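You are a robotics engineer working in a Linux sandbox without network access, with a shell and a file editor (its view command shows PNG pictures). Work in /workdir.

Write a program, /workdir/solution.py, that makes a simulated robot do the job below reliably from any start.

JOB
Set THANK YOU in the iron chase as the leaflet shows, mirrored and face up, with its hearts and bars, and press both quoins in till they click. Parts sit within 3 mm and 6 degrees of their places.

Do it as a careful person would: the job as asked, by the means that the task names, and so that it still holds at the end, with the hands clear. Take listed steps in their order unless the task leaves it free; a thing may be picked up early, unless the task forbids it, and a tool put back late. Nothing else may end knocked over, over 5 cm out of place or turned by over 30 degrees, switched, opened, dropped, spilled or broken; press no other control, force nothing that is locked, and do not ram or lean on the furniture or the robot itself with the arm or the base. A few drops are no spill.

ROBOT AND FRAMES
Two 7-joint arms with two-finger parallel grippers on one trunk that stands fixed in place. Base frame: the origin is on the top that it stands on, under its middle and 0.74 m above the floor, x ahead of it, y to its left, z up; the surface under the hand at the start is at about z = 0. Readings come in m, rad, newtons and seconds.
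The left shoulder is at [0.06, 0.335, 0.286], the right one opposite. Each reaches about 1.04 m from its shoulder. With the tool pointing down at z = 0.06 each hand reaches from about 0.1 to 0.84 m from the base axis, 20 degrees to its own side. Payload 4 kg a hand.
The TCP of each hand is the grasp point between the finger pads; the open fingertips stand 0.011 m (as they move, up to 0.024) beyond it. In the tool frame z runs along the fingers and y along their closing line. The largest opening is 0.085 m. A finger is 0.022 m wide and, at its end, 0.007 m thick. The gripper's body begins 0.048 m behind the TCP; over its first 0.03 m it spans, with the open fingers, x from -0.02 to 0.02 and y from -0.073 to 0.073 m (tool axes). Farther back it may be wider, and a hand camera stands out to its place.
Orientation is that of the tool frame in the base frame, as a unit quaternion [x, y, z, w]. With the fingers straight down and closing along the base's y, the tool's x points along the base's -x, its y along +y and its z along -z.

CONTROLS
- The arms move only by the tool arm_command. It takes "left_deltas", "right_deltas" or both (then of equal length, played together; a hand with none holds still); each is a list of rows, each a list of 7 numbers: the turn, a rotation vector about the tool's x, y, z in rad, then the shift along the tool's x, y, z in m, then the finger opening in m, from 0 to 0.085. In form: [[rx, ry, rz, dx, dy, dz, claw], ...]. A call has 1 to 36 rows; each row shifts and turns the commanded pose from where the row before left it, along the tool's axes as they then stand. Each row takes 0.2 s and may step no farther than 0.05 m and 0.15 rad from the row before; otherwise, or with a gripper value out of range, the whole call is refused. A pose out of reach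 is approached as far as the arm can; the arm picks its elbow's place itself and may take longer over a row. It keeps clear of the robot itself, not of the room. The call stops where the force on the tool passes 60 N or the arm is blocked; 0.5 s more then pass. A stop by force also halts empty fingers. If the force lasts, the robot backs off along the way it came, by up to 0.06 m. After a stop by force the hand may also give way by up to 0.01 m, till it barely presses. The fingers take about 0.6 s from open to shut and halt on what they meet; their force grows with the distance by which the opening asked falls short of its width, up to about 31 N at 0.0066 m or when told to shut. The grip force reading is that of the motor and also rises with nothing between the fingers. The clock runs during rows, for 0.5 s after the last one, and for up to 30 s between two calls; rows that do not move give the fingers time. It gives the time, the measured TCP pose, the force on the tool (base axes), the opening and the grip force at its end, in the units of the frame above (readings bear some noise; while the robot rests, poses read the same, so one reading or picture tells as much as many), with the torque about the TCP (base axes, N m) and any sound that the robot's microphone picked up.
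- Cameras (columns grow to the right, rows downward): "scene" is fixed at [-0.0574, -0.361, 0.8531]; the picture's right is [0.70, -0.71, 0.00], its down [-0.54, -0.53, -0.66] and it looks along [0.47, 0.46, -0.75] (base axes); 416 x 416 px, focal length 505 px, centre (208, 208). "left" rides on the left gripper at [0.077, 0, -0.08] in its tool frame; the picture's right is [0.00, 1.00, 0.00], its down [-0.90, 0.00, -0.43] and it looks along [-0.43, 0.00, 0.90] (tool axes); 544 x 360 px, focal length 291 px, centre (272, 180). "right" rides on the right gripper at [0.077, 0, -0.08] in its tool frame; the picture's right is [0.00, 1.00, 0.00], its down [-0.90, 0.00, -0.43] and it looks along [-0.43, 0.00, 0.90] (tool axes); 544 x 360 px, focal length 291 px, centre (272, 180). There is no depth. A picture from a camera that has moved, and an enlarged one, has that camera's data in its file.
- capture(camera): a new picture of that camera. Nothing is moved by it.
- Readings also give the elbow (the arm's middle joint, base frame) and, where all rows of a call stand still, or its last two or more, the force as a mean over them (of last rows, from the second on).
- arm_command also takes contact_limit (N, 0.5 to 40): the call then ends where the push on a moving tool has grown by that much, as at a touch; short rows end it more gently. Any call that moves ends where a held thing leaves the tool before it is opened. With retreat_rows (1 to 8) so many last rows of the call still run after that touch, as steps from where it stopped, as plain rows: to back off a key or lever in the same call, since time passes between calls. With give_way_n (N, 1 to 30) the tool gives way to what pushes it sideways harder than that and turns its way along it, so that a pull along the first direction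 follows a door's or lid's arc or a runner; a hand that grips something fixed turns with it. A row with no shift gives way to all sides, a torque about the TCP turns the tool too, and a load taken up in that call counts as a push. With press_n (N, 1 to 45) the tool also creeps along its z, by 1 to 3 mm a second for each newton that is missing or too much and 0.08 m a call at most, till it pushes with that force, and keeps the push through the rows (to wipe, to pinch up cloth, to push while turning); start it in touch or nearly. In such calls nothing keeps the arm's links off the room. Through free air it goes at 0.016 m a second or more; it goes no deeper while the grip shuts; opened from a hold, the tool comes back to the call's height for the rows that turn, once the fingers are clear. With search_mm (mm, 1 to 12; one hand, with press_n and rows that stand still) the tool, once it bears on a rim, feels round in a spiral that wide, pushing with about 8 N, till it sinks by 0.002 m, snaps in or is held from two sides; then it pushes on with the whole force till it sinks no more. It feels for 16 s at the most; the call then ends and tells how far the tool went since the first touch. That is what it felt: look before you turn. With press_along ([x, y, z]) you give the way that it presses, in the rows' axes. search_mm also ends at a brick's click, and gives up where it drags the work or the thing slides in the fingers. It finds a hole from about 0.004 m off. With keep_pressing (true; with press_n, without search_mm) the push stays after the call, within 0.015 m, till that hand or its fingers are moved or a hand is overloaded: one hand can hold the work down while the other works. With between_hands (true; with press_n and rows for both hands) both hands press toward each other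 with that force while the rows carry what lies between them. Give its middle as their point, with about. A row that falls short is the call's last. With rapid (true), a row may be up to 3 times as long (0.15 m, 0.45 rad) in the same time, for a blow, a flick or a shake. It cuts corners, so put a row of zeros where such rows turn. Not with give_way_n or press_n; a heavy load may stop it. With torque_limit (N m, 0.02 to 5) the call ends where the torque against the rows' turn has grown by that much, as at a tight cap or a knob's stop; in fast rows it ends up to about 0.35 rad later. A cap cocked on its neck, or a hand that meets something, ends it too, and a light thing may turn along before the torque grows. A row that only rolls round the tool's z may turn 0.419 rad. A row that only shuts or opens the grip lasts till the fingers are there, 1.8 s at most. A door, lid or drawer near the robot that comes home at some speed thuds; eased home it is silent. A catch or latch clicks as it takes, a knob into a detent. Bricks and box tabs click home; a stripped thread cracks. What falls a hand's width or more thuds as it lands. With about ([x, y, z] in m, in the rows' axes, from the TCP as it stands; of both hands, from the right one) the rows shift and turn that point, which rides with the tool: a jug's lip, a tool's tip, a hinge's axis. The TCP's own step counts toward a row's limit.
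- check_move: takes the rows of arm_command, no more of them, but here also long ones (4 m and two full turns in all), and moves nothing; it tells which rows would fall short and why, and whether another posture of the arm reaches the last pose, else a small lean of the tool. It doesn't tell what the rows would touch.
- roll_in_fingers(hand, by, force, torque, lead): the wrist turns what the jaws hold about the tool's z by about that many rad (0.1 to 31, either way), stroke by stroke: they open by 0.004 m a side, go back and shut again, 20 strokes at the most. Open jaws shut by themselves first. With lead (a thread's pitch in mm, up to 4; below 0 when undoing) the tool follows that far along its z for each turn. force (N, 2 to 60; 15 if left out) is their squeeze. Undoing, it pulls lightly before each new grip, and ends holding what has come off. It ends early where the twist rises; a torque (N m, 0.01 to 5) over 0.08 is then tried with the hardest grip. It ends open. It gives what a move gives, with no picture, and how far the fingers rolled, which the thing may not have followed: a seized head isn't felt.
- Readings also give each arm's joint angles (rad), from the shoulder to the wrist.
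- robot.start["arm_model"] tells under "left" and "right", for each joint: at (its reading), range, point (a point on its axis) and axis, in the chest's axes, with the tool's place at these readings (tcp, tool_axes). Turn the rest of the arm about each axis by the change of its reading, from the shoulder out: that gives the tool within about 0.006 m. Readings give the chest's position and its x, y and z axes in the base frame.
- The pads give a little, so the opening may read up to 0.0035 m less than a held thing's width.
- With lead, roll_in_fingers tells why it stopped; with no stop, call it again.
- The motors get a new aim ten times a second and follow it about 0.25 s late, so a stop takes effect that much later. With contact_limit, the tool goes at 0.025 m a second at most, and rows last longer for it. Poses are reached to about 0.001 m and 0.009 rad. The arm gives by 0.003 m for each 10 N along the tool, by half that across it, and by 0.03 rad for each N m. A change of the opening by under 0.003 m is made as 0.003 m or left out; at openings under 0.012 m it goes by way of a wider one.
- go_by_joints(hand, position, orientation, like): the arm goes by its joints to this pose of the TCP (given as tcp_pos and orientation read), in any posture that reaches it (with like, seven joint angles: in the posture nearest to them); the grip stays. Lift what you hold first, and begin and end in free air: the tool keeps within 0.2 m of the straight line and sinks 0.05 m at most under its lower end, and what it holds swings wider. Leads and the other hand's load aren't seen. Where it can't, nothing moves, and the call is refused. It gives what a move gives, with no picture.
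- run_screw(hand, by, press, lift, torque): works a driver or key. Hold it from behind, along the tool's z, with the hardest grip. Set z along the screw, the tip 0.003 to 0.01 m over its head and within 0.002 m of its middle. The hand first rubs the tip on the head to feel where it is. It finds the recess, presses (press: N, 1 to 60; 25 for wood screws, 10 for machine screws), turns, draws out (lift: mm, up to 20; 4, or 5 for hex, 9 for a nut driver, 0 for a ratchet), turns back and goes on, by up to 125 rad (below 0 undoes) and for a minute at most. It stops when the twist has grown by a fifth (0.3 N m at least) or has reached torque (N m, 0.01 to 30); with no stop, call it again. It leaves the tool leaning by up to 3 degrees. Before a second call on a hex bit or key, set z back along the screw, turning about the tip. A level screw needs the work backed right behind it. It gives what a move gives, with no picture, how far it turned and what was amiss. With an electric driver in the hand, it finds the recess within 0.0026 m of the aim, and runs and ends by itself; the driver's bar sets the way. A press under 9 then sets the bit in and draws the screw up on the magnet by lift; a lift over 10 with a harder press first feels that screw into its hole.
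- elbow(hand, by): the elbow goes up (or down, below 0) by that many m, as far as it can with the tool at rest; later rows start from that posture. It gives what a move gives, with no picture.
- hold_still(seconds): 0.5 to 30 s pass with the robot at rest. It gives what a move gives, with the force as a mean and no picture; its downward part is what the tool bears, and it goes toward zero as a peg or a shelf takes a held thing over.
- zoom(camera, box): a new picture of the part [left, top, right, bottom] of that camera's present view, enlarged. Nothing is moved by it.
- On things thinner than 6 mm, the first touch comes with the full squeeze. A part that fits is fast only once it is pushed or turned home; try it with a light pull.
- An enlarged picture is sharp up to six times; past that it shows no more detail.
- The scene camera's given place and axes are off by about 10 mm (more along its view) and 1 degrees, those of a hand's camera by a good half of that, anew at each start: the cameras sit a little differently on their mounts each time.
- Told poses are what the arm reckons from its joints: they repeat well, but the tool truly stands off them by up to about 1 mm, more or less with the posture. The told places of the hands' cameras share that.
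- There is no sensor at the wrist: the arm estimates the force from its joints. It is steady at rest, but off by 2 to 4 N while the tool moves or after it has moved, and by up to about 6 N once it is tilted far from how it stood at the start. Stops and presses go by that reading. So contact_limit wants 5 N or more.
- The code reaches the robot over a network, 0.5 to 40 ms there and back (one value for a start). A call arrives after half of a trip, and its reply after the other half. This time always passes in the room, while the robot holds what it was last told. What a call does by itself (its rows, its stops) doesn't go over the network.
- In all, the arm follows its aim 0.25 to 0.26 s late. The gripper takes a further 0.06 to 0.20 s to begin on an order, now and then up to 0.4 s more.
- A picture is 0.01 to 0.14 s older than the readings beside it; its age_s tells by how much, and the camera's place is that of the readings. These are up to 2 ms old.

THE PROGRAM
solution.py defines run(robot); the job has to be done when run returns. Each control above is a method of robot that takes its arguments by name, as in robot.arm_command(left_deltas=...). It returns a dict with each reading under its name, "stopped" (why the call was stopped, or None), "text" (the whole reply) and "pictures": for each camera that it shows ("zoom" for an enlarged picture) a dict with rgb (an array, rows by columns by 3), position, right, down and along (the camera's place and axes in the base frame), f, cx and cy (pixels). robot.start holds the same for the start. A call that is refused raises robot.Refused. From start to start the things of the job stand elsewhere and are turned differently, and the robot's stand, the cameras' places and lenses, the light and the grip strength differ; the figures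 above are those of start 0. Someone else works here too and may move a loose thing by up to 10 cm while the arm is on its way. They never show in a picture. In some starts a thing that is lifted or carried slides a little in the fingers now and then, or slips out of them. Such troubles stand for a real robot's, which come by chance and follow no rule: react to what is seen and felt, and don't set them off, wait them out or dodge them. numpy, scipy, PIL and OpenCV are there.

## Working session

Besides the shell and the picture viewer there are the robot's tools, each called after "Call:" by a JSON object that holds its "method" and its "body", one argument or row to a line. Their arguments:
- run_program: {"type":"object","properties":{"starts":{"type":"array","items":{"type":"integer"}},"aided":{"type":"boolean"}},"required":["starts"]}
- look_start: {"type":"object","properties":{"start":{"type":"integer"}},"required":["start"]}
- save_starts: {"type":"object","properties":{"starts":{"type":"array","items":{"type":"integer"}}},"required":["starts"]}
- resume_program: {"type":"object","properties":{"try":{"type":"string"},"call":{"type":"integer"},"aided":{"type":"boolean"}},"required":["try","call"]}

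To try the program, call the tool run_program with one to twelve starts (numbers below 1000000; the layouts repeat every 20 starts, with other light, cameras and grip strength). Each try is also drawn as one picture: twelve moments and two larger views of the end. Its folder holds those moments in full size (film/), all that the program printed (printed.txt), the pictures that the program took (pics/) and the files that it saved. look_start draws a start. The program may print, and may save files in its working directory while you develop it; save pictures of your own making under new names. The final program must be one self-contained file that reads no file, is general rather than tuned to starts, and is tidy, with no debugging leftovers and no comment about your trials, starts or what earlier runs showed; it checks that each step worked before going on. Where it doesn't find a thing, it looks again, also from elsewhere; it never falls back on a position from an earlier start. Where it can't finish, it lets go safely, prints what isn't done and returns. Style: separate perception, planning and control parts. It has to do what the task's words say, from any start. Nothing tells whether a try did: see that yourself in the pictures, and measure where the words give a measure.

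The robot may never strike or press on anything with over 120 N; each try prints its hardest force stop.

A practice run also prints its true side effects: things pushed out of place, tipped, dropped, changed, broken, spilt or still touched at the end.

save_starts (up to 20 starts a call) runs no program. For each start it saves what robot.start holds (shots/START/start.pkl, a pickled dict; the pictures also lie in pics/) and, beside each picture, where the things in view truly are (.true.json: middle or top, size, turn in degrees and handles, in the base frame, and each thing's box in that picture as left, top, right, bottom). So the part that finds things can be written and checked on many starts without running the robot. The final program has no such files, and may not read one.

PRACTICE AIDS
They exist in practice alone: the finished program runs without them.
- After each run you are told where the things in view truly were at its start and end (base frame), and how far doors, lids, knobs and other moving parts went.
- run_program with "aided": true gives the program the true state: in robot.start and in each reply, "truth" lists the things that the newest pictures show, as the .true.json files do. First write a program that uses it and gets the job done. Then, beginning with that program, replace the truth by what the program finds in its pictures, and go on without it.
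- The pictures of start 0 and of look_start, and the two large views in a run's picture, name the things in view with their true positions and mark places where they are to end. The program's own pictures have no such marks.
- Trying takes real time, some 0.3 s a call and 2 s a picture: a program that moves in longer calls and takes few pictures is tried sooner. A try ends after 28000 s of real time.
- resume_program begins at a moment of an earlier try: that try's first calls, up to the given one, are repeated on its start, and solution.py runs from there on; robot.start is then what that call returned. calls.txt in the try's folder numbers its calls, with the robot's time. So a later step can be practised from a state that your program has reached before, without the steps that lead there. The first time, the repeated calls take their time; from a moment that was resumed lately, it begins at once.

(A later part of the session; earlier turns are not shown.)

```bash
cd /workdir && cat src/f_control.py src/g_job.py
```

```text
# ================================================================ control

MOST_ROWS = 36
SWIFT, CARRYING, CAREFUL, FEELING = 0.04, 0.025, 0.012, 0.003       # m a row


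class Trouble(Exception):
    """A step did not go as planned."""


class Arm:
    """One arm: it follows lists of poses, grips, and takes pictures."""

    def __init__(self, robot, side):
        self.robot, self.side, self.camera = robot, side, Camera()
        self.limb = Limb(side, np.r_[robot.start["arm_model"][side]["point"][0][:2], robot.start["chest position"][2]])
        self.datum = level(0, 0, 0)         # takes the arm's own reckoning to the frame that both arms share
        self.opening, self.clicks = OPEN, 0
        self.held = None                    # the part in the fingers, with its pose in the tool's axes
        self.note(robot.start)
        self.first_view = self.view_of(robot.start["pictures"][side])

    def note(self, reply):
        axes = Rotation.from_quat(reply[self.side + "_orientation"]).as_matrix()
        self.reckoned = Pose(np.array(reply[self.side + "_tcp_pos"]), axes)
        self.width = reply[self.side + "_gripper_width"]
        self.joints = reply[self.side + "_joint angles"]
        self.stopped = reply.get("stopped")
        self.clicks += any(sound in str(reply.get("heard")) for sound in ("snap", "click"))

    @property
    def pose(self):
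        return self.datum @ self.reckoned

    @property
    def load(self):
        """The held part where it is now."""
        return self.held.at(self.pose @ self.held.pose)

    @property
    def solid(self):
        return Solid.of(hand_boxes(round(self.width, 3)) + ([self.held.box] if self.held else []))

    @property
    def gripping(self):
        """Whether something keeps the fingers from closing as far as they were told."""
        return self.width > self.opening + 4 * MM

    @property
    def wound_up(self):
        """Whether the elbow has strayed so far from upright that the arm would soon meet its joints' ends."""
        return self.joints[1] < 0.05 or abs(self.joints[2]) > 1.4

    def rows(self, poses, aim=None):
        return [np.round([*rotvec_of(a.R.T @ b.R), *a.into(b.p), self.opening], 7).tolist()
                for a, b in zip([aim or self.pose] + poses, poses)]

    def run(self, poses, aim=None, **options):
        """Sends the rows for these poses, and one that lets the arm settle."""
        rows = self.rows(poses + poses[-1:], aim)
        for first in range(0, len(rows), MOST_ROWS):
            self.note(self.robot.arm_command(**{self.side + "_deltas": rows[first:first + MOST_ROWS]}, **options))
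            if self.stopped:
                break

    def can_follow(self, *paths):
        """Whether the robot itself finds these lists of poses in reach, one after the other."""
        poses = [pose for path in paths for pose in path[::-(len(path) // 15 + 1)][::-1]]
        try:
            return "every row is in reach" in self.robot.check_move(**{self.side + "_deltas": self.rows(poses)})["text"]
        except self.robot.Refused:
            return False

    def follow(self, poses, **options):
        self.run(poses, **options)
        if self.stopped or length(self.pose.p - poses[-1].p) > 8 * MM or self.pose.angle_to(poses[-1]) > 0.05:
            raise Trouble(self.stopped or f"the {self.side} arm fell short")

    def move(self, goal, stride=CAREFUL, **options):
        self.follow(glide(self.pose, goal, stride), **options)

    def feel(self, goal, limit, slack=2.5 * MM, stride=FEELING):
        """Goes toward the goal till the tool meets something. Gives how far from the goal it stays.

        The force reading wanders, so a stop more than the slack short counts only if a second go gets no farther.
        """
        short = np.inf
        while True:
            self.run(glide(self.pose, goal, stride), contact_limit=limit)
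            before, short = short, length(self.pose.p - goal.p)
            if not self.stopped and short > 1.5 * MM:
                self.run([self.pose], goal)     # a touch too soft to stop the call: the arm still aims at the goal
            if short < slack or before - short < 2 * MM:
                return short

    def unwind(self, goal):
        """Goes to the goal by the joints, and arrives with the elbow upright."""
        own = self.datum.inverse() @ goal
        try:
            self.note(self.robot.go_by_joints(hand=self.side, position=own.p.tolist(), like=self.limb.posture(goal)[2],
                                              orientation=Rotation.from_matrix(own.R).as_quat().tolist()))
        except self.robot.Refused:
            self.move(goal, SWIFT)

    def set_fingers(self, opening):
        if opening != self.opening:
            self.opening = opening
            self.run([self.pose])

    def view_of(self, picture):
        return View(picture, self.camera, self.pose, self.width, self.datum)

    def look(self):
        return self.view_of(self.robot.capture(camera=self.side)["pictures"][self.side])

    def look_at(self, box, margin):
        """An enlarged picture of the box and that much round it."""
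        size = self.first_view.size
        lens = self.pose @ self.first_view.tool.inverse() @ self.first_view.pose
        pixels = np.clip(self.first_view.project(box.grown(margin).corners, lens), 0, size)
        span = size * np.clip(np.max(np.ptp(pixels, axis=0) / size), 1 / 6, 1)
        corner = np.clip((pixels.min(0) + pixels.max(0) - span) / 2, 0, size - span)
        reply = self.robot.zoom(camera=self.side, box=[*corner.tolist(), *(corner + span).tolist()])
        return self.view_of(reply["pictures"]["zoom"])


# ================================================================ the job

CARRY_HEIGHT = 0.042            # of a held part's foot: just over everything that lies about
TIGHT, NEAR_ENOUGH = 0.4, 0.75  # shares of the tolerance
TRIES = 16                      # at one step
# Views of the chase for calibrating a camera: yaw, slant, aim off to the side, distance.
CALIBRATION = [(1.0, 0.2, 0.1, 0.28), (0.3, 0.1, 0, 0.17), (1.6, 0.4, 0, 0.17), (3.1, 0.1, 0, 0.17),
               (4.4, 0.2, 0, 0.17), (4.2, 0.3, -0.08, 0.28), (2.4, 0.0, -0.1, 0.28)]
# Places to look at for parts, seen from the chase: to either side, ahead.
SURVEY = [(0.1, -0.21), (0.12, 0.03), (0.32, 0.2), (0.3, -0.02), (0.45, 0.08), (0.4, -0.17)]
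SECOND_SURVEY = [(0.02, -0.13), (0.02, 0.09), (0.24, 0.09), (0.27, 0.25), (0.42, 0.24), (0.5, 0.09), (0.5, -0.08),
                 (0.45, -0.25), (0.34, -0.1), (0.2, -0.13), (0.26, -0.28), (0.08, -0.28)]


class Job:
    def __init__(self, robot):
        self.arms = [Arm(robot, side) for side in ("left", "right")]
        self.scene = Scene([arm.limb.shoulder for arm in self.arms])
        self.arm = self.arms[0]         # the one at work; the other is at rest
        self.refused = robot.Refused
        self.beat = ((side * x, y, lap) for lap in count() for side in (-1, 1) for x, y in SECOND_SURVEY)

    @property
    def clicks(self):
        return sum(arm.clicks for arm in self.arms)

    # ---------------------------------------------------------------- getting about

    def route_to(self, goal, but=None):
        arm, obstacles = self.arm, self.scene.obstacles(but)
        return plan_route(arm.limb, arm.pose, goal, arm.solid, obstacles, CARRYING if arm.held else SWIFT)

    def go(self, goal):
        path = self.route_to(goal)
        if not path:
            raise Trouble("no clear way")
        self.arm.follow(path)

    def use(self, limb):
        """Takes this arm into use, once the other is out of its way."""
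        if limb is not self.arm.limb:
            self.rest()
            self.arm = next(arm for arm in self.arms if arm.limb is limb)
        return self.arm

    def rest(self):
        """Takes the working arm out of the way; by its joints where no other way is found."""
        arm = self.arm
        path = self.route_to(arm.limb.rest_pose)
        direct = path and arm.can_follow(path)
        arm.follow(path if direct else glide(arm.pose, arm.pose.at_height(max(arm.pose.p[2], 0.15)), CAREFUL))
        if not direct or arm.wound_up:
            arm.unwind(arm.limb.rest_pose)

    def hands(self):
        """For each limb: where its tool is, and what it costs to change over to it."""
        return {arm.limb: (arm.pose, 0.0 if arm is self.arm else 0.6) for arm in self.arms}

    def face(self, target, distance, yaw=None, slant=0.0, raised=0.0):
        """Points the working arm's camera at the target. Gives whether it could."""
        yaw = lean_and_yaw(self.arm.pose)[1] if yaw is None else yaw
        for tool in islice(viewpoints(self.arm.limb, self.scene, target, distance, yaw, slant, raised), 4):
            path = self.route_to(tool)
            if path and self.arm.can_follow(path):
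                with suppress(Trouble):
                    self.arm.follow(path)
                    return True
        return False

    # ---------------------------------------------------------------- looking round

    def prepare(self):
        """Finds the chase and the leaflet, calibrates both cameras on the chase and takes stock of the parts."""
        for arm in sorted(self.arms, key=lambda arm: -arm.limb.outward * arm.pose.p[1]):
            arm.move(arm.pose.at_height(max(arm.pose.p[2], arm.limb.rest_pose.p[2])), SWIFT)
            arm.unwind(arm.limb.rest_pose)
        self.find_fixtures()
        for arm in self.arms:
            self.use(arm.limb)
            self.calibrate_camera()
        for arm in self.arms[::-1]:
            self.use(arm.limb)
            for x, y in SURVEY:
                self.scan(self.scene.chase.out([-arm.limb.outward * x, y, 0]), 0.33, arm.limb.outward * np.pi / 2)

    def find_fixtures(self):
        scene, views = self.scene, [arm.first_view for arm in self.arms]
        for x, y in ((0.36, 0.03), (0.42, -0.1), (0.4, 0.12), (0.3, -0.1), (0.45, 0.0), (0.3, 0.05)):
            if self.face(np.array([x, y, 0]), 0.42, np.pi / 2, 0.15):
                views.append(self.arm.look())
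                scene.chase = scene.chase or find_chase(views[-1])
                if scene.chase and len(views) > 3:
                    scene.leaflet = find_leaflet(views, scene.chase)
                    if scene.leaflet:
                        return
        raise Trouble("the chase or the leaflet was not found")

    def calibrate_camera(self):
        arm, scene, views = self.arm, self.scene, []
        for attempt in range(3):
            for yaw, slant, aside, distance in CALIBRATION:
                yaw = arm.limb.outward * (yaw + 0.3 * attempt)
                if self.face(scene.chase.p + spin(yaw) @ [0, aside, 0], distance + 0.02 * attempt, yaw, slant, 0.1):
                    views.append(arm.look())
            arm.camera.white = neutral_colour(views)
            chase = calibrate(arm.camera, views, scene.chase)
            if chase:
                if arm is self.arms[0]:
                    scene.chase = chase
                arm.datum = scene.chase @ chase.inverse() @ arm.datum
                return
        raise Trouble(f"the {arm.side} camera could not be calibrated")

    def scan(self, target, distance, yaw):
        """Looks at the table round the target and adds the upright parts that are new. Gives the view, or None."""
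        scene = self.scene
        if not self.face(target, distance, yaw):
            return None
        wide, close_looks = self.arm.look(), []
        scene.views.append(wide)
        for guess in guess_parts(wide, scene.screens):
            guess = slid_to(guess, wide, np.mean(scene.floors_at(guess.pose.p)))
            settled = [part for part in scene.parts if part.sure > 0.8 or not part.upright] + [*scene.filled.values()]
            if any(overlap(guess, part) for part in settled):
                continue
            if not guess.kind.face and fit_part(guess, [wide], (4, 2.5, 1.5)).sure < 0.4:
                continue
            close = next((view for view in close_looks if view.share_of(guess.box.grown(6 * MM).corners) == 1), None)
            if not close:
                close_looks.append(close := self.arm.look_at(guess.box, 0.025))
            part = examine(guess, close)
            rivals = [other for other in scene.parts if overlap(part, other)]
            if part.sure > max([SURE] + [rival.sure for rival in rivals]) and scene.admits(part):
                scene.parts = [other for other in scene.parts if other not in rivals] + [part]
        return wide

    def look_all_round(self, part):
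        """Slanting views of the part, and of the space over it, from four sides."""
        space = Box(level(*part.pose.p + UP * 0.01), part.kind.size.max() * (1 - UP) + UP * 0.045)
        yaw = lean_and_yaw(self.arm.pose)[1]
        return [self.arm.look_at(space, 0.015) for quarter in range(4)
                if self.face(space.pose.p, 0.19, yaw + quarter * np.pi / 2, 0.7)]

    def study(self, kind, wide, studied):
        """Takes a closer look at what may be a fallen part of this kind in the wide view. Gives it, if it is one."""
        scene = self.scene
        placed = [part for part in scene.filled.values() if part.kind is kind]
        fresh = (guess for guess in guess_fallen(kind, wide, scene.screens)
                 if not any(overlap(guess, other) for other in scene.parts + placed + studied))
        for guess in islice(fresh, 3):
            studied.append(guess)
            views = self.look_all_round(guess)
            if len(views) > 2:
                part = see_fallen(guess, wide.pose.p, views, [other.box for other in scene.known])
                if part.sure > SURE and scene.admits(part) and not any(overlap(part, other) for other in scene.known):
                    return part
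        return None

    def search(self, kind, places, distance):
        """Looks at places (target, yaw, whether for a fallen part too) till another of the kind turns up. Gives it."""
        scene, known, studied = self.scene, self.scene.parts, []
        for target, yaw, fallen in places:
            if target[1] * self.arm.limb.outward < -0.12:
                self.use(next(arm.limb for arm in self.arms if arm is not self.arm))
            self.arm.set_fingers(OPEN)
            wide = self.scan(target, distance, yaw)
            found = next((part for part in scene.parts
                          if part.kind is kind and not any(overlap(part, other) for other in known)), None)
            if fallen and wide and (not found or found.sure < 0.8):
                scene.update(found, None)
                found = scene.update(None, self.study(kind, wide, studied) or found)
            if found:
                return found
        return None

    def seek(self, part):
        """Looks for a part round where it was last known to be."""
        here, outward = part.pose.at_height(0).p, self.arm.limb.outward
        offsets = ((0, 0, np.pi / 2), (0, 0.05, np.pi), (-0.04, 0, 0))
        self.scene.doubt_round(part.pose)
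        places = [(here + [x, y * outward, 0], yaw * outward, True) for x, y, yaw in offsets]
        return self.search(part.kind, places, 0.24)

    def patrol(self, kind):
        """Goes on with its round of the table in search of a part; from the second lap on, also of one that fell."""
        places = ((self.scene.chase.out([x, y, 0]), np.sign(-x) * np.pi / 2 + 0.8 * lap, lap > 0)
                  for x, y, lap in islice(self.beat, len(SECOND_SURVEY)))
        return self.search(kind, places, 0.28)

    def look_before_taking(self, part, pick):
        """Brings the hand over the part, seeing it from two sides on the way. Gives the part as it is now."""
        arm, hover, views = self.use(pick.limb), pick.tool.shifted(UP * HOVER), []
        arm.set_fingers(pick.opening)
        asides = [hover.shifted(hover.R[:, 1] * side * 0.055 + UP * 0.015) for side in (1, -1)]
        asides = [pose for pose in asides if arm.limb.slack(pose) > 0
                  and arm.limb.room(pose, arm.solid, self.scene.obstacles()) > 0.01]
        for pose in sorted(asides, key=arm.pose.apart)[:1] + [hover]:
            self.go(pose)
            views.append(arm.look_at(part.box, 0.012))
        seen = locate(part, views, self.scene.floors_at(part.pose.p))
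        if seen.sure < SURE:
            self.scene.lose(part)
            raise Trouble("it is not where it was")
        return self.scene.update(part, seen)

    def inspect(self):
        """Looks into the chase and notes how its parts stand. One that two looks don't show is sought nearby."""
        scene, unseen = self.scene, set(self.scene.filled)
        for swing in (0, 1.6):
            if not self.face(scene.chase.p, 0.27, lean_and_yaw(self.arm.pose)[1] + swing, raised=0.22):
                raise Trouble("no view of the chase")
            view = self.arm.look_at(Box(scene.chase, np.r_[CHASE_INSIDE + 2 * WALL, 0]), 0.004)
            expected = [part.at(scene.home_of(slot, part)) for slot, part in scene.filled.items()]
            for slot, part in zip(list(scene.filled), see_in_chase(expected, view, scene.chase)):
                if slot in unseen and part.sure > 0.5:
                    scene.filled[slot] = part
                    unseen.remove(slot)
            if not unseen:
                return
        for slot in unseen:
            part = scene.filled.pop(slot)
            found = self.seek(part)
            if not found or scene.is_near(slot, found):
                scene.update(found, None)
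                scene.filled[slot] = found or replace(part, sure=0.0)

    # ---------------------------------------------------------------- moving parts

    def choose_transfer(self, part, slot):
        """The best transfer for which there is a way, and which the robot itself finds in reach."""
        for plan in plan_transfers(self.hands(), self.scene, part, slot):
            arm, tool = self.use(plan.pick.limb), plan.pick.tool
            held = part.at(tool.inverse() @ part.pose)
            lifted, over = (part.at(pose).resting_at(CARRY_HEIGHT).pose @ held.pose.inverse()
                            for pose in (part.pose, plan.target))
            approach = self.route_to(tool.shifted(UP * HOVER))
            loaded = Solid.of([*hand_boxes(round(plan.pick.width, 3)), held.box])
            carry = approach and plan_route(arm.limb, lifted, over, loaded, self.scene.obstacles(part), SWIFT)
            if carry and arm.can_follow(approach, [tool, lifted], carry, [plan.target @ held.pose.inverse()]):
                return plan
        self.scene.lose(part)
        raise Trouble("no way to take it")

    def take(self, part, pick):
        arm = self.arm
        arm.set_fingers(pick.opening)
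        arm.move(pick.tool.shifted(UP * 0.022))
        if arm.feel(pick.tool, 8.0) > 2.5 * MM:
            self.scene.note_bump(arm.pose, pick.opening)
            raise Trouble("the fingers met something on their way down")
        arm.set_fingers(max(pick.width - 0.012, 0.0))
        if not -2.3 * MM < arm.width - pick.width < 1.5 * MM:
            if not self.scene.update(part, as_felt(part, arm.width)):
                self.scene.lose(part)
            arm.set_fingers(pick.opening)
            raise Trouble("the grip missed")
        arm.held = part.at(arm.pose.inverse() @ part.pose)
        self.scene.update(part, None)

    def check_hold(self):
        """Makes sure that the part is still held, and measures how it sits in the fingers."""
        arm = self.arm
        if not arm.gripping:
            raise Trouble("it slipped out")
        seen = see_held(arm.load, arm.look_at(arm.load.box, 0.008))
        arm.held = seen.at(arm.pose.inverse() @ seen.pose)

    def tool_for(self, target):
        return target @ self.arm.held.pose.inverse()

    def carry_over(self, target):
        arm = self.arm
        arm.move(arm.pose.shifted(UP * (CARRY_HEIGHT - arm.load.foot)), contact_limit=20.0)
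        self.go(self.tool_for(arm.held.at(target).resting_at(CARRY_HEIGHT).pose))
        self.check_hold()

    def set_down(self, target):
        """Lowers the held part till it rests, and lets go. A quoin that meets its lane's rim is tried aside."""
        arm, across = self.arm, target.R[:, np.argmin(self.arm.held.kind.size[:2])]
        arm.move(self.tool_for(target).shifted(UP * 0.025))
        for shift in (0, 1.3, -1.3, 2.6, -2.6) if arm.held.kind.slotted else (0,):
            place = target.shifted(across * shift * MM)
            tool = self.tool_for(place)
            if shift:
                arm.follow([arm.pose.shifted(UP * 4 * MM), tool.at_height(arm.pose.p[2] + 4 * MM)])
            if arm.feel(tool.shifted(UP * -4 * MM), 6.0, 7.5 * MM) < 11 * MM:
                return self.let_go(place)
        raise Trouble("it met something on its way down")

    def let_go(self, place):
        arm = self.arm
        if not arm.gripping:
            raise Trouble("it slipped out")
        part, arm.held = self.scene.update(None, arm.held.at(place)), None
        arm.set_fingers(arm.width + 5 * MM)
        arm.move(arm.pose.shifted(UP * max(0.03, part.box.corners[:, 2].max() + 0.04 - arm.pose.p[2])))
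        return part

    def fetch(self, part, slot):
        """Goes to the part, sees how it lies now and grips it. Gives that, and the transfer that the grip is for."""
        plan, kind = self.choose_transfer(part, slot), part.kind
        try:
            for _ in range(3):
                part = self.look_before_taking(part, plan.pick)
                if part.kind is not kind:
                    raise Trouble(f"it is the {part.kind.name}")
                plan = self.choose_transfer(part, slot)
                if plan.pick.limb is self.arm.limb and self.arm.pose.angle_to(plan.pick.tool) < 0.25:
                    break
            self.go(plan.pick.tool.shifted(UP * HOVER))
            self.take(part, plan.pick)
        except Trouble:
            self.scene.failed.append(plan.pick)
            raise
        return part, plan

    def transfer(self, part, slot):
        """Takes the part and sets it down at its slot, or at a free spot. Gives the part if it is now at the slot."""
        part, plan = self.fetch(part, slot)
        try:
            self.carry_over(plan.target)
            part = self.set_down(plan.target)
        except Trouble:
            if self.arm.held and self.arm.gripping:
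                self.scene.failed.append(plan.pick)
                self.carry_over(part.pose)
                self.set_down(part.pose)
            raise
        return part if plan.final else None

    def push_home(self, slot):
        """Pushes the slot's part against what lies beyond it and against what lies to its left."""
        arm, scene = self.arm, self.scene
        for axis in method_for(slot.kind).pushes:
            part = scene.filled[slot]
            offset, angle = scene.misfit(slot, part)
            wanted = offset[axis] * (1 - 2 * axis) > 0.8 * MM or angle > TIGHT * ANGLE_TOLERANCE
            push = wanted and plan_push(arm.limb, arm.pose, scene, part, slot, axis)
            if push:
                above = push.start.at_height(FLOOR + 0.03 + tip_reach(0))
                arm.set_fingers(0.0)
                self.go(above)
                if arm.feel(push.start, 8.0) < 2.5 * MM:
                    arm.feel(push.end, 5.0, 4.5 * MM)
                    scene.filled[slot] = push.moved
                    arm.move(push.start, CAREFUL / 2)
                arm.move(arm.pose.at_height(above.p[2]))

    # ---------------------------------------------------------------- the steps

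    def pack(self, newest):
        """Pushes what stands in the chase home and looks, till all is in place. What won't go has to come out again."""
        scene, astray = self.scene, [newest]
        for wished in (TIGHT, TIGHT, NEAR_ENOUGH, NEAR_ENOUGH):
            for slot in astray[::-1]:
                self.push_home(slot)
            self.inspect()
            astray = [slot for slot in FORME
                      if slot in scene.filled and scene.error(slot) > (wished if slot is newest else NEAR_ENOUGH)]
            if not astray:
                return
        for slot in astray:
            allowed = NEAR_ENOUGH if slot.kind.slotted else 1 if slot is newest else 2
            if scene.error(slot) > allowed and slot not in scene.locked:
                scene.reject(slot)

    def fill(self, slot):
        """One try at filling the slot. Whatever would be in the way in the chase is first laid aside."""
        scene, clicks = self.scene, self.clicks
        while scene.lost:
            self.seek(scene.lost.pop())
        for later in FORME[FORME.index(slot):]:
            if later in scene.filled and later not in scene.locked:
                scene.update(None, scene.filled.pop(later))
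        inside = [part for part in scene.parts if scene.over_plate(part.pose.p) and scene.needs(part)]
        if len(inside) > 1 or inside and inside[0].kind is not slot.kind:
            self.transfer(inside[0], None)
            return
        part = inside[0] if inside else scene.best_for(slot) or self.patrol(slot.kind)
        if not part:
            raise Trouble("it was not found")
        if slot.kind.slotted or slot in scene.jammed or not scene.is_near(slot, part):
            part = self.transfer(part, slot)
        if part:
            scene.update(part, None)
            scene.filled[slot] = part
            if slot.kind.slotted and self.clicks > clicks:
                scene.locked.add(slot)
            self.pack(slot)

    def get_clear(self):
        """Puts down what the hand still holds, or notes where it was lost, and raises the hand over what lies about."""
        arm, height = self.arm, CARRY_HEIGHT + 0.04
        if arm.held and arm.gripping:
            arm.feel(arm.pose.shifted(UP * -(arm.load.foot + 4 * MM)), 6.0)
            self.let_go(arm.load.pose)
        elif arm.held:
            self.scene.lost.append(arm.load)
            arm.held = None
        if arm.pose.p[2] < height - 5 * MM:
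            arm.run(glide(arm.pose, arm.pose.at_height(height), CAREFUL))

    def lock(self, slot):
        """Presses the slot's quoin down with the shut fingertips till it clicks. One that won't is set anew."""
        arm, quoin, clicks = self.arm, self.scene.filled[slot], self.clicks
        middle = quoin.pose.at_height(FLOOR + slot.kind.size[2] + tip_reach(0)).p
        tops = [Pose(middle, tool_axes(self.scene.chase.yaw + quarter * np.pi / 2)) for quarter in range(4)]
        top = min(tops, key=lambda top: 0.2 * arm.pose.angle_to(top) + arm.limb.awkwardness(top)
                  + 10 * (arm.limb.room_down_to(top, 0.0, self.scene.obstacles(quoin)) < MM))
        arm.set_fingers(0.0)
        self.go(top.shifted(UP * 0.02))
        for force in (22, 30, 38):
            arm.move(top.shifted(UP * 5 * MM))
            arm.feel(top.shifted(UP * -0.02), force, 0.022, 2 * MM)
            if self.clicks > clicks:
                self.scene.locked.add(slot)
                break
        arm.move(top.shifted(UP * 0.03))
        if slot not in self.scene.locked:
            self.scene.reject(slot)
            raise Trouble("it did not click")

    def steps_left(self):
        """Each step that is still to do, as its slot and the action."""
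        return ([(slot, self.fill) for slot in FORME if slot not in self.scene.filled]
                + [(slot, self.lock) for slot in FORME if slot.kind.slotted and slot not in self.scene.locked])

    def attempt(self, action, *arguments):
        """Carries out the action with the hand clear. Gives whether it went without trouble."""
        try:
            self.get_clear()
            action(*arguments)
            return True
        except (Trouble, self.refused, ValueError) as trouble:
            print(f"{action.__name__} {' '.join(slot.kind.name for slot in arguments)}: {trouble}")
            return False

    def work(self):
        tries = Counter()
        if any(self.attempt(self.prepare) for _ in range(3)):
            while self.steps_left() and tries[step := self.steps_left()[0]] < TRIES:
                tries[step] += 1
                if not self.attempt(step[1], step[0]) and tries[step] % 2 == 0:
                    self.attempt(self.rest)
            if self.scene.filled:
                self.attempt(self.inspect)
        self.attempt(self.rest) or self.attempt(self.rest)

    def faults(self):
        """What is not as the job wants it."""
        scene = self.scene
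        for slot in FORME:
            if slot not in scene.filled:
                yield f"the {slot.kind.name} is not in the chase"
            elif scene.filled[slot].sure < 0.5 or scene.error(slot) > 1:
                yield f"the {slot.kind.name} was not seen at its place"
            elif slot.kind.slotted and slot not in scene.locked:
                yield f"the {slot.kind.name} has not clicked"


def run(robot):
    job = Job(robot)
    job.work()
    faults = list(job.faults())
    print(f"Not done: {'; '.join(faults)}." if faults else "The forme is set and both quoins have clicked.")
```

```bash
cd /workdir && cat src/a_head.py src/b_model.py; cat dev.py ex9.py build.sh
```

```text
"""Sets THANK YOU, mirrored, in the iron chase and locks it with both quoins.

The parts of this file: geometry, what is known of the things, perception, planning, control, the job.
"""
from collections import Counter
from contextlib import suppress
from dataclasses import dataclass, replace
from functools import cached_property, lru_cache
from itertools import count, islice, product

import cv2
import numpy as np
from scipy import ndimage
from scipy.optimize import least_squares
from scipy.spatial import ConvexHull
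from scipy.spatial.transform import Rotation

# ================================================================ geometry

MM = 0.001
AXES = np.eye(3)
UP = AXES[2]
CORNERS = np.array(list(product((-0.5, 0.5), repeat=3)))
CUBE_TURNS = Rotation.create_group("O").as_matrix().round()         # the 24 ways in which a box can lie


def wrap(angle, period=2 * np.pi):
    return (angle + period / 2) % period - period / 2


def turn(rotvec):
    return Rotation.from_rotvec(rotvec).as_matrix()


def rotvec_of(matrix):
    return Rotation.from_matrix(matrix).as_rotvec()


def spin(yaw):
    c, s = np.cos(yaw), np.sin(yaw)
    return np.array([[c, -s, 0.0], [s, c, 0.0], [0.0, 0.0, 1.0]])


def length(vectors):
    return np.linalg.norm(vectors, axis=-1)


def unit(vectors):
    return vectors / np.maximum(length(vectors), 1e-12)[..., None]


@dataclass(frozen=True, eq=False)
class Pose:
    """A place and a set of axes (the columns of R)."""
    p: np.ndarray
    R: np.ndarray

    def out(self, local):
        return np.asarray(local) @ self.R.T + self.p

    def into(self, points):
        return (np.asarray(points) - self.p) @ self.R

    def __matmul__(self, other):
        return Pose(self.out(other.p), self.R @ other.R)

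    def inverse(self):
        return Pose(-self.p @ self.R, self.R.T)

    def shifted(self, by):
        return Pose(self.p + by, self.R)

    def turned(self, by):
        return Pose(self.p, self.R @ by)

    def at_height(self, z):
        return Pose(np.array([self.p[0], self.p[1], z]), self.R)

    def apart(self, other):
        """The distance between the two, seen from above."""
        return length(self.p[:2] - other.p[:2])

    def angle_to(self, other):
        return length(rotvec_of(self.R.T @ other.R))

    @property
    def yaw(self):
        return float(np.arctan2(self.R[1, 0], self.R[0, 0]))

    @property
    def tilt(self):
        return float(np.arccos(np.clip(self.R[2, 2], -1, 1)))


def level(x, y, z, yaw=0.0):
    return Pose(np.array([x, y, z], float), spin(yaw))


@dataclass(frozen=True, eq=False)
class Box:
    pose: Pose
    size: np.ndarray

    @property
    def corners(self):
        return self.pose.out(CORNERS * self.size)

    def grown(self, margin):
        return Box(self.pose, self.size + 2 * margin)

    def distance(self, points):
        """How far the points lie outside it; below zero inside."""
        beyond = np.abs(self.pose.into(points)) - self.size / 2
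        return length(np.maximum(beyond, 0)) + np.minimum(beyond.max(-1), 0)

    def hides(self, eye, points):
        """Whether it stands between the eye and each point."""
        origin = self.pose.into(eye)
        rays = self.pose.into(points) - origin + 1e-9
        ends = np.array([(side * self.size / 2 - origin) / rays for side in (-1, 1)])
        enter, leave = ends.min(0).max(-1), ends.max(0).min(-1)
        return (enter < leave) & (leave > 0) & (enter < 1)


@dataclass(frozen=True, eq=False)
class Solid:
    """Many boxes as one thing: their middles, axes and half sizes."""
    p: np.ndarray
    R: np.ndarray
    half: np.ndarray

    @classmethod
    def of(cls, boxes):
        return cls(*(np.array(column) for column in zip(*((b.pose.p, b.pose.R, b.size / 2) for b in boxes))))

    def at(self, pose):
        return Solid(pose.out(self.p), pose.R @ self.R, self.half)

    def gap(self, other, enough=0.02):
        """How far the two are apart at the least (separating axes); zero or less where they meet."""
        offsets = other.p - self.p[:, None]
        beyond = np.abs(np.einsum("ijk,jkl->ijl", offsets, other.R)) - other.half
        i, j = np.nonzero(beyond.max(-1) - length(self.half)[:, None] < enough)
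        mine, theirs = self.R[i].transpose(0, 2, 1), other.R[j].transpose(0, 2, 1)
        ways = np.hstack([mine, theirs, unit(np.cross(mine[:, :, None], theirs[:, None])).reshape(-1, 9, 3)])
        apart = (np.abs(ways @ offsets[i, j, :, None]) - np.abs(ways @ self.R[i]) @ self.half[i, :, None]
                 - np.abs(ways @ other.R[j]) @ other.half[j, :, None])
        return float(apart.max(1).min(initial=enough))


def box_between(low, high, frame=level(0, 0, 0)):
    low, high = np.array(low, float), np.array(high, float)
    return Box(frame @ level(*(low + high) / 2), np.abs(high - low))


def rectangle(long, wide):
    return np.array([[1, 1], [-1, 1], [-1, -1], [1, -1]]) * [long / 2, wide / 2]


# ================================================================ what is known of the things
#
# The chase and all parts have the axes of the finished forme as the robot faces it: x to the right, y away, z up.

FLOOR, TRAY_FLOOR, TRAY_RIM = 8 * MM, 5 * MM, 10 * MM      # above the table; FLOOR is the chase's bed
CHASE_INSIDE, CHASE_PLATE = np.array([138.5, 99.9]) * MM, np.array([216, 149]) * MM
WALL, WALL_HEIGHT = 15 * MM, 12 * MM
RELIEF = 2.3 * MM                                          # of a letter above its block
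TOLERANCE, ANGLE_TOLERANCE = 3 * MM, np.radians(6)         # by which a part may miss its place
LEAFLET, LEAFLET_SLOPE = np.array([0.42, 0.297]), np.radians(62)
ROOM = [((-2, 0.34, 0), (2, 1, 1)),                        # round the bolted-down chase: the wall behind it,
        ((-2, -0.14, 0), (-0.55, 0.11, 0.04)), ((-2, -0.14, 0), (-0.65, 1, 0.28)),      # the workplace to its left
        ((0.585, -2, 0), (2, 2, 0.1)), ((0.72, -2, 0), (2, 2, 0.3))]                    # and the table to its right


@dataclass(frozen=True, eq=False)
class Kind:
    name: str
    size: np.ndarray
    material: str
    face: tuple = ()            # outlines of a block's raised letter
    symmetric: bool = True      # the same after half a turn
    slotted: bool = False       # a quoin: a slot in its top, and flanks that taper toward its foot

    @property
    def corners(self):
        corners = CORNERS * self.size
        if not self.slotted:
            return corners
        foot, taper = corners[::2], 1 - 0.34 * AXES[np.argmin(self.size[:2])]
        return np.vstack([corners[1::2], foot * [1, 1, 0.1], foot * taper])


def type_block(name, width, face, symmetric=False):
    """The face is given as corners in tenths of a millimetre, with a slash before a hole."""
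    outlines = [np.array([xy.split(",") for xy in outline.split()], float) * MM / 10 for outline in face.split("/")]
    return Kind(name, np.array([width, 25.4, 21.1]) * MM, "type", tuple(outlines), symmetric)


BLOCKS = {kind.name: kind for kind in (
    type_block("heart", 18.5, "0,-69 15,-50 65,-1 77,21 77,44 67,63 47,75 20,73 0,50 -20,73 -47,75 -67,63 -77,44 "
                              "-77,21 -65,-1 -15,-50"),
    type_block("A", 21.9, "-55,-110 -37,-55 37,-55 55,-110 95,-110 23,110 -23,110 -95,-110 / -25,-18 0,68 25,-18"),
    type_block("E", 17.1, "70,110 -64,110 -64,75 34,75 34,20 -56,20 -56,-16 34,-16 34,-75 -70,-75 -70,-110 70,-110"),
    type_block("H", 20.5, "87,110 45,110 45,23 -45,23 -45,110 -87,110 -87,-110 -45,-110 -45,-16 45,-16 45,-110 "
                          "87,-110"),
    type_block("K", 19.6, "-39,-110 24,-7 45,-28 45,-110 83,-110 83,110 45,110 45,17 -34,110 -76,110 -1,18 -83,-110"),
    type_block("N", 21.1, "-38,-110 50,52 50,-110 90,-110 90,110 38,110 -50,-52 -50,110 -90,110 -90,-110", True),
    type_block("O", 22.5, "96,21 87,58 68,85 41,104 0,110 -41,104 -68,85 -87,58 -96,21 -96,-21 -87,-58 -68,-85 "
                          "-41,-104 0,-110 41,-104 68,-85 87,-58 96,-21 / 56,-17 49,-45 31,-69 0,-78 -31,-69 -49,-45 "
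                          "-56,-17 -56,17 -49,45 -31,69 0,78 31,69 49,45 56,17", True),
    type_block("R", 19.2, "-39,-110 3,-26 43,-26 43,-110 80,-110 80,110 -25,110 -49,100 -63,84 -72,55 -69,24 -60,1 "
                          "-35,-20 -80,-110 / -34,31 -35,51 -27,69 -8,75 43,75 43,11 -10,11 -25,17"),
    type_block("S", 17.5, "43,-102 62,-84 73,-52 40,-46 30,-67 0,-78 -24,-74 -37,-61 -38,-40 -26,-24 35,-5 51,7 63,26 "
                          "64,59 58,83 40,101 -6,110 -40,103 -56,92 -67,57 -36,51 -21,75 9,78 29,67 31,43 14,29 "
                          "-33,14 -59,-1 -72,-28 -72,-58 -63,-85 -47,-101 -22,-110 15,-110", True),
    type_block("T", 18.0, "18,-110 18,75 73,75 73,110 -73,110 -73,75 -18,75 -18,-110"),
    type_block("U", 20.1, "0,-112 36,-105 65,-88 85,-48 85,110 44,110 44,-40 30,-69 0,-78 -30,-69 -44,-40 -44,110 "
                          "-85,110 -85,-48 -65,-88 -36,-105"),
    type_block("Y", 21.5, "21,-19 92,110 48,110 0,19 -48,110 -92,110 -21,-19 -21,-110 21,-110"))}
LONG_BAR = Kind("long bar", np.array([101.2, 12, 14.8]) * MM, "wood")
SIDE_BAR = Kind("side bar", np.array([11.9, 74.8, 14.8]) * MM, "steel")
BRASS_QUOIN = Kind("brass quoin", np.array([55.6, 22.8, 20]) * MM, "brass", slotted=True)
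STEEL_QUOIN = Kind("steel quoin", np.array([22.8, 39.8, 20]) * MM, "steel", slotted=True)
FURNITURE = (LONG_BAR, SIDE_BAR, BRASS_QUOIN, STEEL_QUOIN)


@dataclass(frozen=True, eq=False)
class Part:
    """A part, the pose of its body's middle, and how surely it was seen there (0 to 1)."""
    kind: Kind
    pose: Pose
    sure: float = 1.0

    @property
    def box(self):
        relief = RELIEF if self.kind.face else 0.0
        return Box(self.pose @ level(0, 0, relief / 2), self.kind.size + UP * relief)

    @property
    def foot(self):
        return self.box.corners[:, 2].min()

    @property
    def upright(self):
        return self.pose.tilt < 0.06

    def at(self, pose):
        return replace(self, pose=pose)

    def levelled(self):
        """Truly upright, if it is nearly so."""
        return self.at(level(*self.pose.p, self.pose.yaw)) if self.upright else self

    def resting_at(self, height):
        return self.at(self.pose.shifted(UP * (height - self.foot)))


@dataclass(frozen=True, eq=False)
class Slot:
    """Where a part belongs in the chase."""
    kind: Kind
    pose: Pose


def lay_out_forme():
    """The slots in the order of the leaflet's steps, packed into the far left corner."""
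    slots = []
    left, far = CHASE_INSIDE * [-0.5, 0.5]

    def put(kind, x, y):
        slots.append(Slot(kind, level(x + kind.size[0] / 2, y - kind.size[1] / 2, kind.size[2] / 2)))

    y = far
    for row in (("K", "N", "A", "H", "T"), ("heart", "U", "O", "Y", "heart")):
        for kind, x in zip(map(BLOCKS.get, row), np.cumsum([left] + [BLOCKS[name].size[0] for name in row])):
            put(kind, x, y)
        y -= BLOCKS["K"].size[1]
        put(LONG_BAR, left, y)
        y -= LONG_BAR.size[1]
    x = left + LONG_BAR.size[0]
    put(SIDE_BAR, x, far)
    x += SIDE_BAR.size[0]
    put(BRASS_QUOIN, left + 51.4 * MM - BRASS_QUOIN.size[0] / 2, (y - far + BRASS_QUOIN.size[1]) / 2)
    put(STEEL_QUOIN, (x - left - STEEL_QUOIN.size[0]) / 2, far - 38 * MM + STEEL_QUOIN.size[1] / 2)
    return slots


FORME = lay_out_forme()

# The hand, in the tool's axes.
OPEN = 0.085
PAD, TIP, FINGER = 22 * MM, 6.4 * MM, 12.2 * MM     # a finger's width; its thickness at the tip and farther up
TIP_LENGTH = 6.5 * MM
WRIST = 0.31                                        # from the TCP back to the wrist's bend
LENS_TILT = np.arcsin(0.43)
LENS = Pose(np.array([0.077, 0.0, -0.08]), turn([0, -LENS_TILT, 0]) @ spin(np.pi / 2))


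def tip_reach(opening):
    """How far the fingertips stand beyond the TCP."""
    return float(np.interp(opening, [0.025, 0.04, 0.06, 0.085], [0.024, 0.0225, 0.019, 0.011]))


def finger_boxes(opening):
    tip, inner = tip_reach(opening), opening / 2
    return [box_between((-PAD / 2, side * inner, tip - back), (PAD / 2, side * (inner + thick), tip - front))
            for side in (-1, 1) for thick, front, back in ((TIP, 0, TIP_LENGTH), (FINGER, TIP_LENGTH, 0.04))]


def linkage_boxes(opening):
    inner, wide = opening / 2, 0.052 + opening / 4
    return [box for side in (-1, 1) for box in (
        box_between((-0.014, side * inner, -0.04), (0.014, side * (inner + 0.03), tip_reach(opening) - 0.04)),
        box_between((-0.02, side * inner, -0.08), (0.02, side * wide, -0.04)))]


HAND_BODY = [box_between((-0.03, -0.04, -0.08), (0.03, 0.04, -0.05)),
             box_between((-0.043, -0.043, -WRIST), (0.043, 0.043, -0.08)),
             box_between((0.043, -0.025, -0.11), (0.097, 0.025, -0.075)),
             box_between((0.043, -0.048, -0.185), (0.09, 0.048, -0.145))]


# ---------------- development logging (not part of the final program)
import pickle as _pk, time as _tm, traceback as _tb
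np.set_printoptions(precision=1,suppress=True,linewidth=200)
_NAMES={'heart block':BLOCKS['heart'],'long bar':LONG_BAR,'side bar':SIDE_BAR,'long brass quoin':BRASS_QUOIN,'short steel quoin':STEEL_QUOIN}
_NAMES.update({f'letter {k.lower()} block':v for k,v in BLOCKS.items()})
class _D: n=0;t=0;truth=[];log=[];job=None;depth=0
class _Robot:
    def __init__(s,r): s.r=r;s.start=r.start;s.Refused=r.Refused
    def __getattr__(s,k):
        def f(**a):
            r=getattr(s.r,k)(**a);_D.n+=1;_D.t=r.get('time',_D.t)
            if 'left_contact_force' in r: _D.force=lambda side,r=r:np.array(r[side+'_contact_force'])
            if k in('capture','zoom'): _D.truth=r.get('truth') or [];_D.pic=getattr(_D,'pic',-1)+1
            if r.get('stopped') and 'changed by as much' not in r['stopped']: _p('STOP',r['stopped'][:90])
            if k=='arm_command' and not r.get('stopped') and ('short' in r['text'] or 'reach' in r['text']): _p('SHORT',[l[:200] for l in r['text'].split('\n') if 'short' in l or 'reach' in l])
            if r.get('heard'): _p('HEARD',r['heard'])
            if k=='check_move' and 'every row is' not in r['text']: _p('CHECK',r['text'][r['text'].find('('):][:70])
            return r
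        return f
def _p(*a): print(f'[{_D.n} {_D.t:.0f}s]',*a)
def _pose(p): return (p.p,p.R)
def _ser(x):
    if isinstance(x,Part): return ('Part',x.kind.name,_pose(x.pose),x.sure)
    if isinstance(x,Pose): return ('Pose',_pose(x))
    if isinstance(x,View): return ('View',getattr(x,'pic',None),_pose(x.told),_pose(x.camera.mount),x.camera.white,_pose(x.tool),x.opening,x.f,x.centre,getattr(x,'truth',[]))
    if isinstance(x,Box): return ('Box',_pose(x.pose),x.size)
    if isinstance(x,Kind): return ('Kind',x.name)
    if isinstance(x,(list,tuple)): return [_ser(a) for a in x]
    if isinstance(x,Camera): return None
    return x
def _err(part,truth=None):
    T=[t for t in (truth or _D.truth) if t['name'] in _NAMES]
    if not T: return ''
    t=min(T,key=lambda t:length(np.array(t['centre'])-part.pose.p));k=_NAMES[t['name']]
    e=(part.box.pose.p-t['centre'])*1e3
    if length(e)>20: return 'NOTHING THERE'
    dy=np.degrees(wrap(part.pose.yaw-np.radians(t['yaw']+(90 if k is SIDE_BAR else 0)),np.pi if k.symmetric else 2*np.pi))
    return ('' if k is part.kind else 'TRULY '+k.name+' ')+f"err {e} {dy:.1f} tilt {t['tilt']}"
def _d(part): return f'{part.kind.name} {part.sure:.2f} {(part.pose.p*1e3).round()}' if part else 'None'
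def _hook(name,after=None):
    old=globals()[name]
    def f(*a,**k):
        _D.depth+=1
        try: r=old(*a,**k)
        finally: _D.depth-=1
        if not _D.depth:
            _D.log.append((name,_D.n,_ser(a),_ser(r)))
            if after: after(a,r)
        return r
    globals()[name]=f
def _method(cls,name,after):
    old=getattr(cls,name)
    def f(s,*a,**k):
        r=old(s,*a,**k);after(s,a,r);return r
    setattr(cls,name,f)
def _tag(s,a,v): v.pic=getattr(_D,'pic','000_'+s.side);v.truth=_D.truth
_method(Arm,'view_of',_tag)
_hook('guess_parts');_hook('examine')
_hook('locate',lambda a,r:_p('  locate',_d(r),_err(r)))
_hook('see_held',lambda a,r:_p('  held',f'{r.sure:.2f}','moved',(r.pose.p-a[0].pose.p)@a[1].tool.R*1e3,f'{np.degrees(r.pose.angle_to(a[0].pose)):.1f}',_err(r)))
_hook('see_in_chase',lambda a,r:_p('  chase',len(r),r[-1].kind.name,'least %.2f'%min(p.sure for p in r),'worst %.1f'%max(min(length((p.pose.p-(a[2]@s.pose).p)[:2]) for s in FORME if s.kind is p.kind)*1e3 for p in r),_err(r[-1])))
_hook('calibrate',lambda a,r:_p('calibrate',len(a[1]),r and (r.p*1e3,round(np.degrees(r.yaw),2)),a[0].mount.p*1e3))
for _n in ('see_fallen','guess_fallen'):
    if _n in globals(): _hook(_n,lambda a,r,n=_n:_p('  '+n,[(_d(p),round(np.degrees(p.pose.tilt)),_err(p)) for p in (r[:3] if isinstance(r,list) else [r]) if p]))
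def _inv(s,a,r):
    _p('stock',len(s.scene.parts),'; '.join(f'{p.kind.name} {p.sure:.2f}'+('' if p.sure>0.8 else f' {(p.pose.p*1e3).round()}') for p in sorted(s.scene.parts,key=lambda p:p.kind.name)))
_method(Job,'prepare',_inv)
_method(Job,'choose_transfer',lambda s,a,r:_p('  plan',r.pick.limb.side,'final' if r.final else f'STAGE {r.target.p*1e3}',f'c{r.cost:.1f} lean {np.degrees(length(lean_and_yaw(r.pick.tool)[0])):.0f}','q',np.array(s.arm.joints)))
_choose=Job.choose_transfer
def _choose2(s,part,slot):
    try: return _choose(s,part,slot)
    except Trouble:
        c=s.scene
        _D.log.append(('noway',_D.n,_ser([part,FORME.index(slot) if slot else None,c.chase,c.leaflet,c.parts,[(FORME.index(k),v) for k,v in c.filled.items()],c.bumps,c.views,[a.pose for a in s.arms],s.arms.index(s.arm),s.arm.width]),None));raise
Job.choose_transfer=_choose2
_method(Job,'lock',lambda s,a,r:_p('LOCK',a[0].kind.name,a[0] in s.scene.locked))
_method(Job,'push_home',lambda s,a,r:_p('    push',a[0].kind.name))
_method(Job,'search',lambda s,a,r:_p('searched',a[0].name,_d(r)))
_method(Job,'take',lambda s,a,r:_p('    took',a[0].kind.name,'%.1f'%((s.arm.width-a[1].width)*1e3)))
_method(Arm,'feel',lambda s,a,r:_p(f'    feel {r*1e3:.1f}',(s.pose.p-a[0].p)*1e3,'F',_D.force(s.side)))
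_method(Arm,'unwind',lambda s,a,r:_p('unwind',s.side))
_run=run
def run(robot):
    t0=_tm.process_time()
    try: _run(_Robot(robot))
    except Exception: print(_tb.format_exc()[-1500:])
    _pk.dump(_D.log,open('log.pkl','wb'));_p('END cpu %.0f'%(_tm.process_time()-t0))
    print(' '*2600+'.')
_follow=Arm.follow
def _follow2(s,poses,**o):
    try: _follow(s,poses,**o)
    except Trouble as t:
        if 'short' in str(t): _p('SHORT by',_tb.extract_stack()[-3].name,_tb.extract_stack()[-4].name,'held' if s.held else 'empty',poses[-1].p*1e3,(s.pose.p-poses[-1].p)*1e3,round(s.pose.angle_to(poses[-1]),2),'q',np.array(s.joints),'F',_D.force(s.side))
        raise
Arm.follow=_follow2

# resume shim (dev only)
_run9=run
def run(robot):
    class R:
        Refused=robot.Refused
        def __getattr__(s,k): return getattr(robot,k)
    r=R();st=dict(robot.start)
    st.setdefault('arm_model',{'left':{'point':[[0.06,0.33,0]]},'right':{'point':[[0.06,-0.33,0]]}})
    a=robot.capture(camera='left');b=robot.capture(camera='right')
    st.update({k:v for k,v in b.items() if k!='pictures'});st['pictures']={**a['pictures'],**b['pictures']}
    r.start=st
    _run9(r)
#!/bin/bash
# build.sh: development build; build.sh final: the program alone
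cd /workdir; cat src/*.py > lib.py
if [ "$1" = final ]; then cp lib.py solution.py; else cat lib.py dev.py > solution.py; fi
python3 -c "import solution"
```

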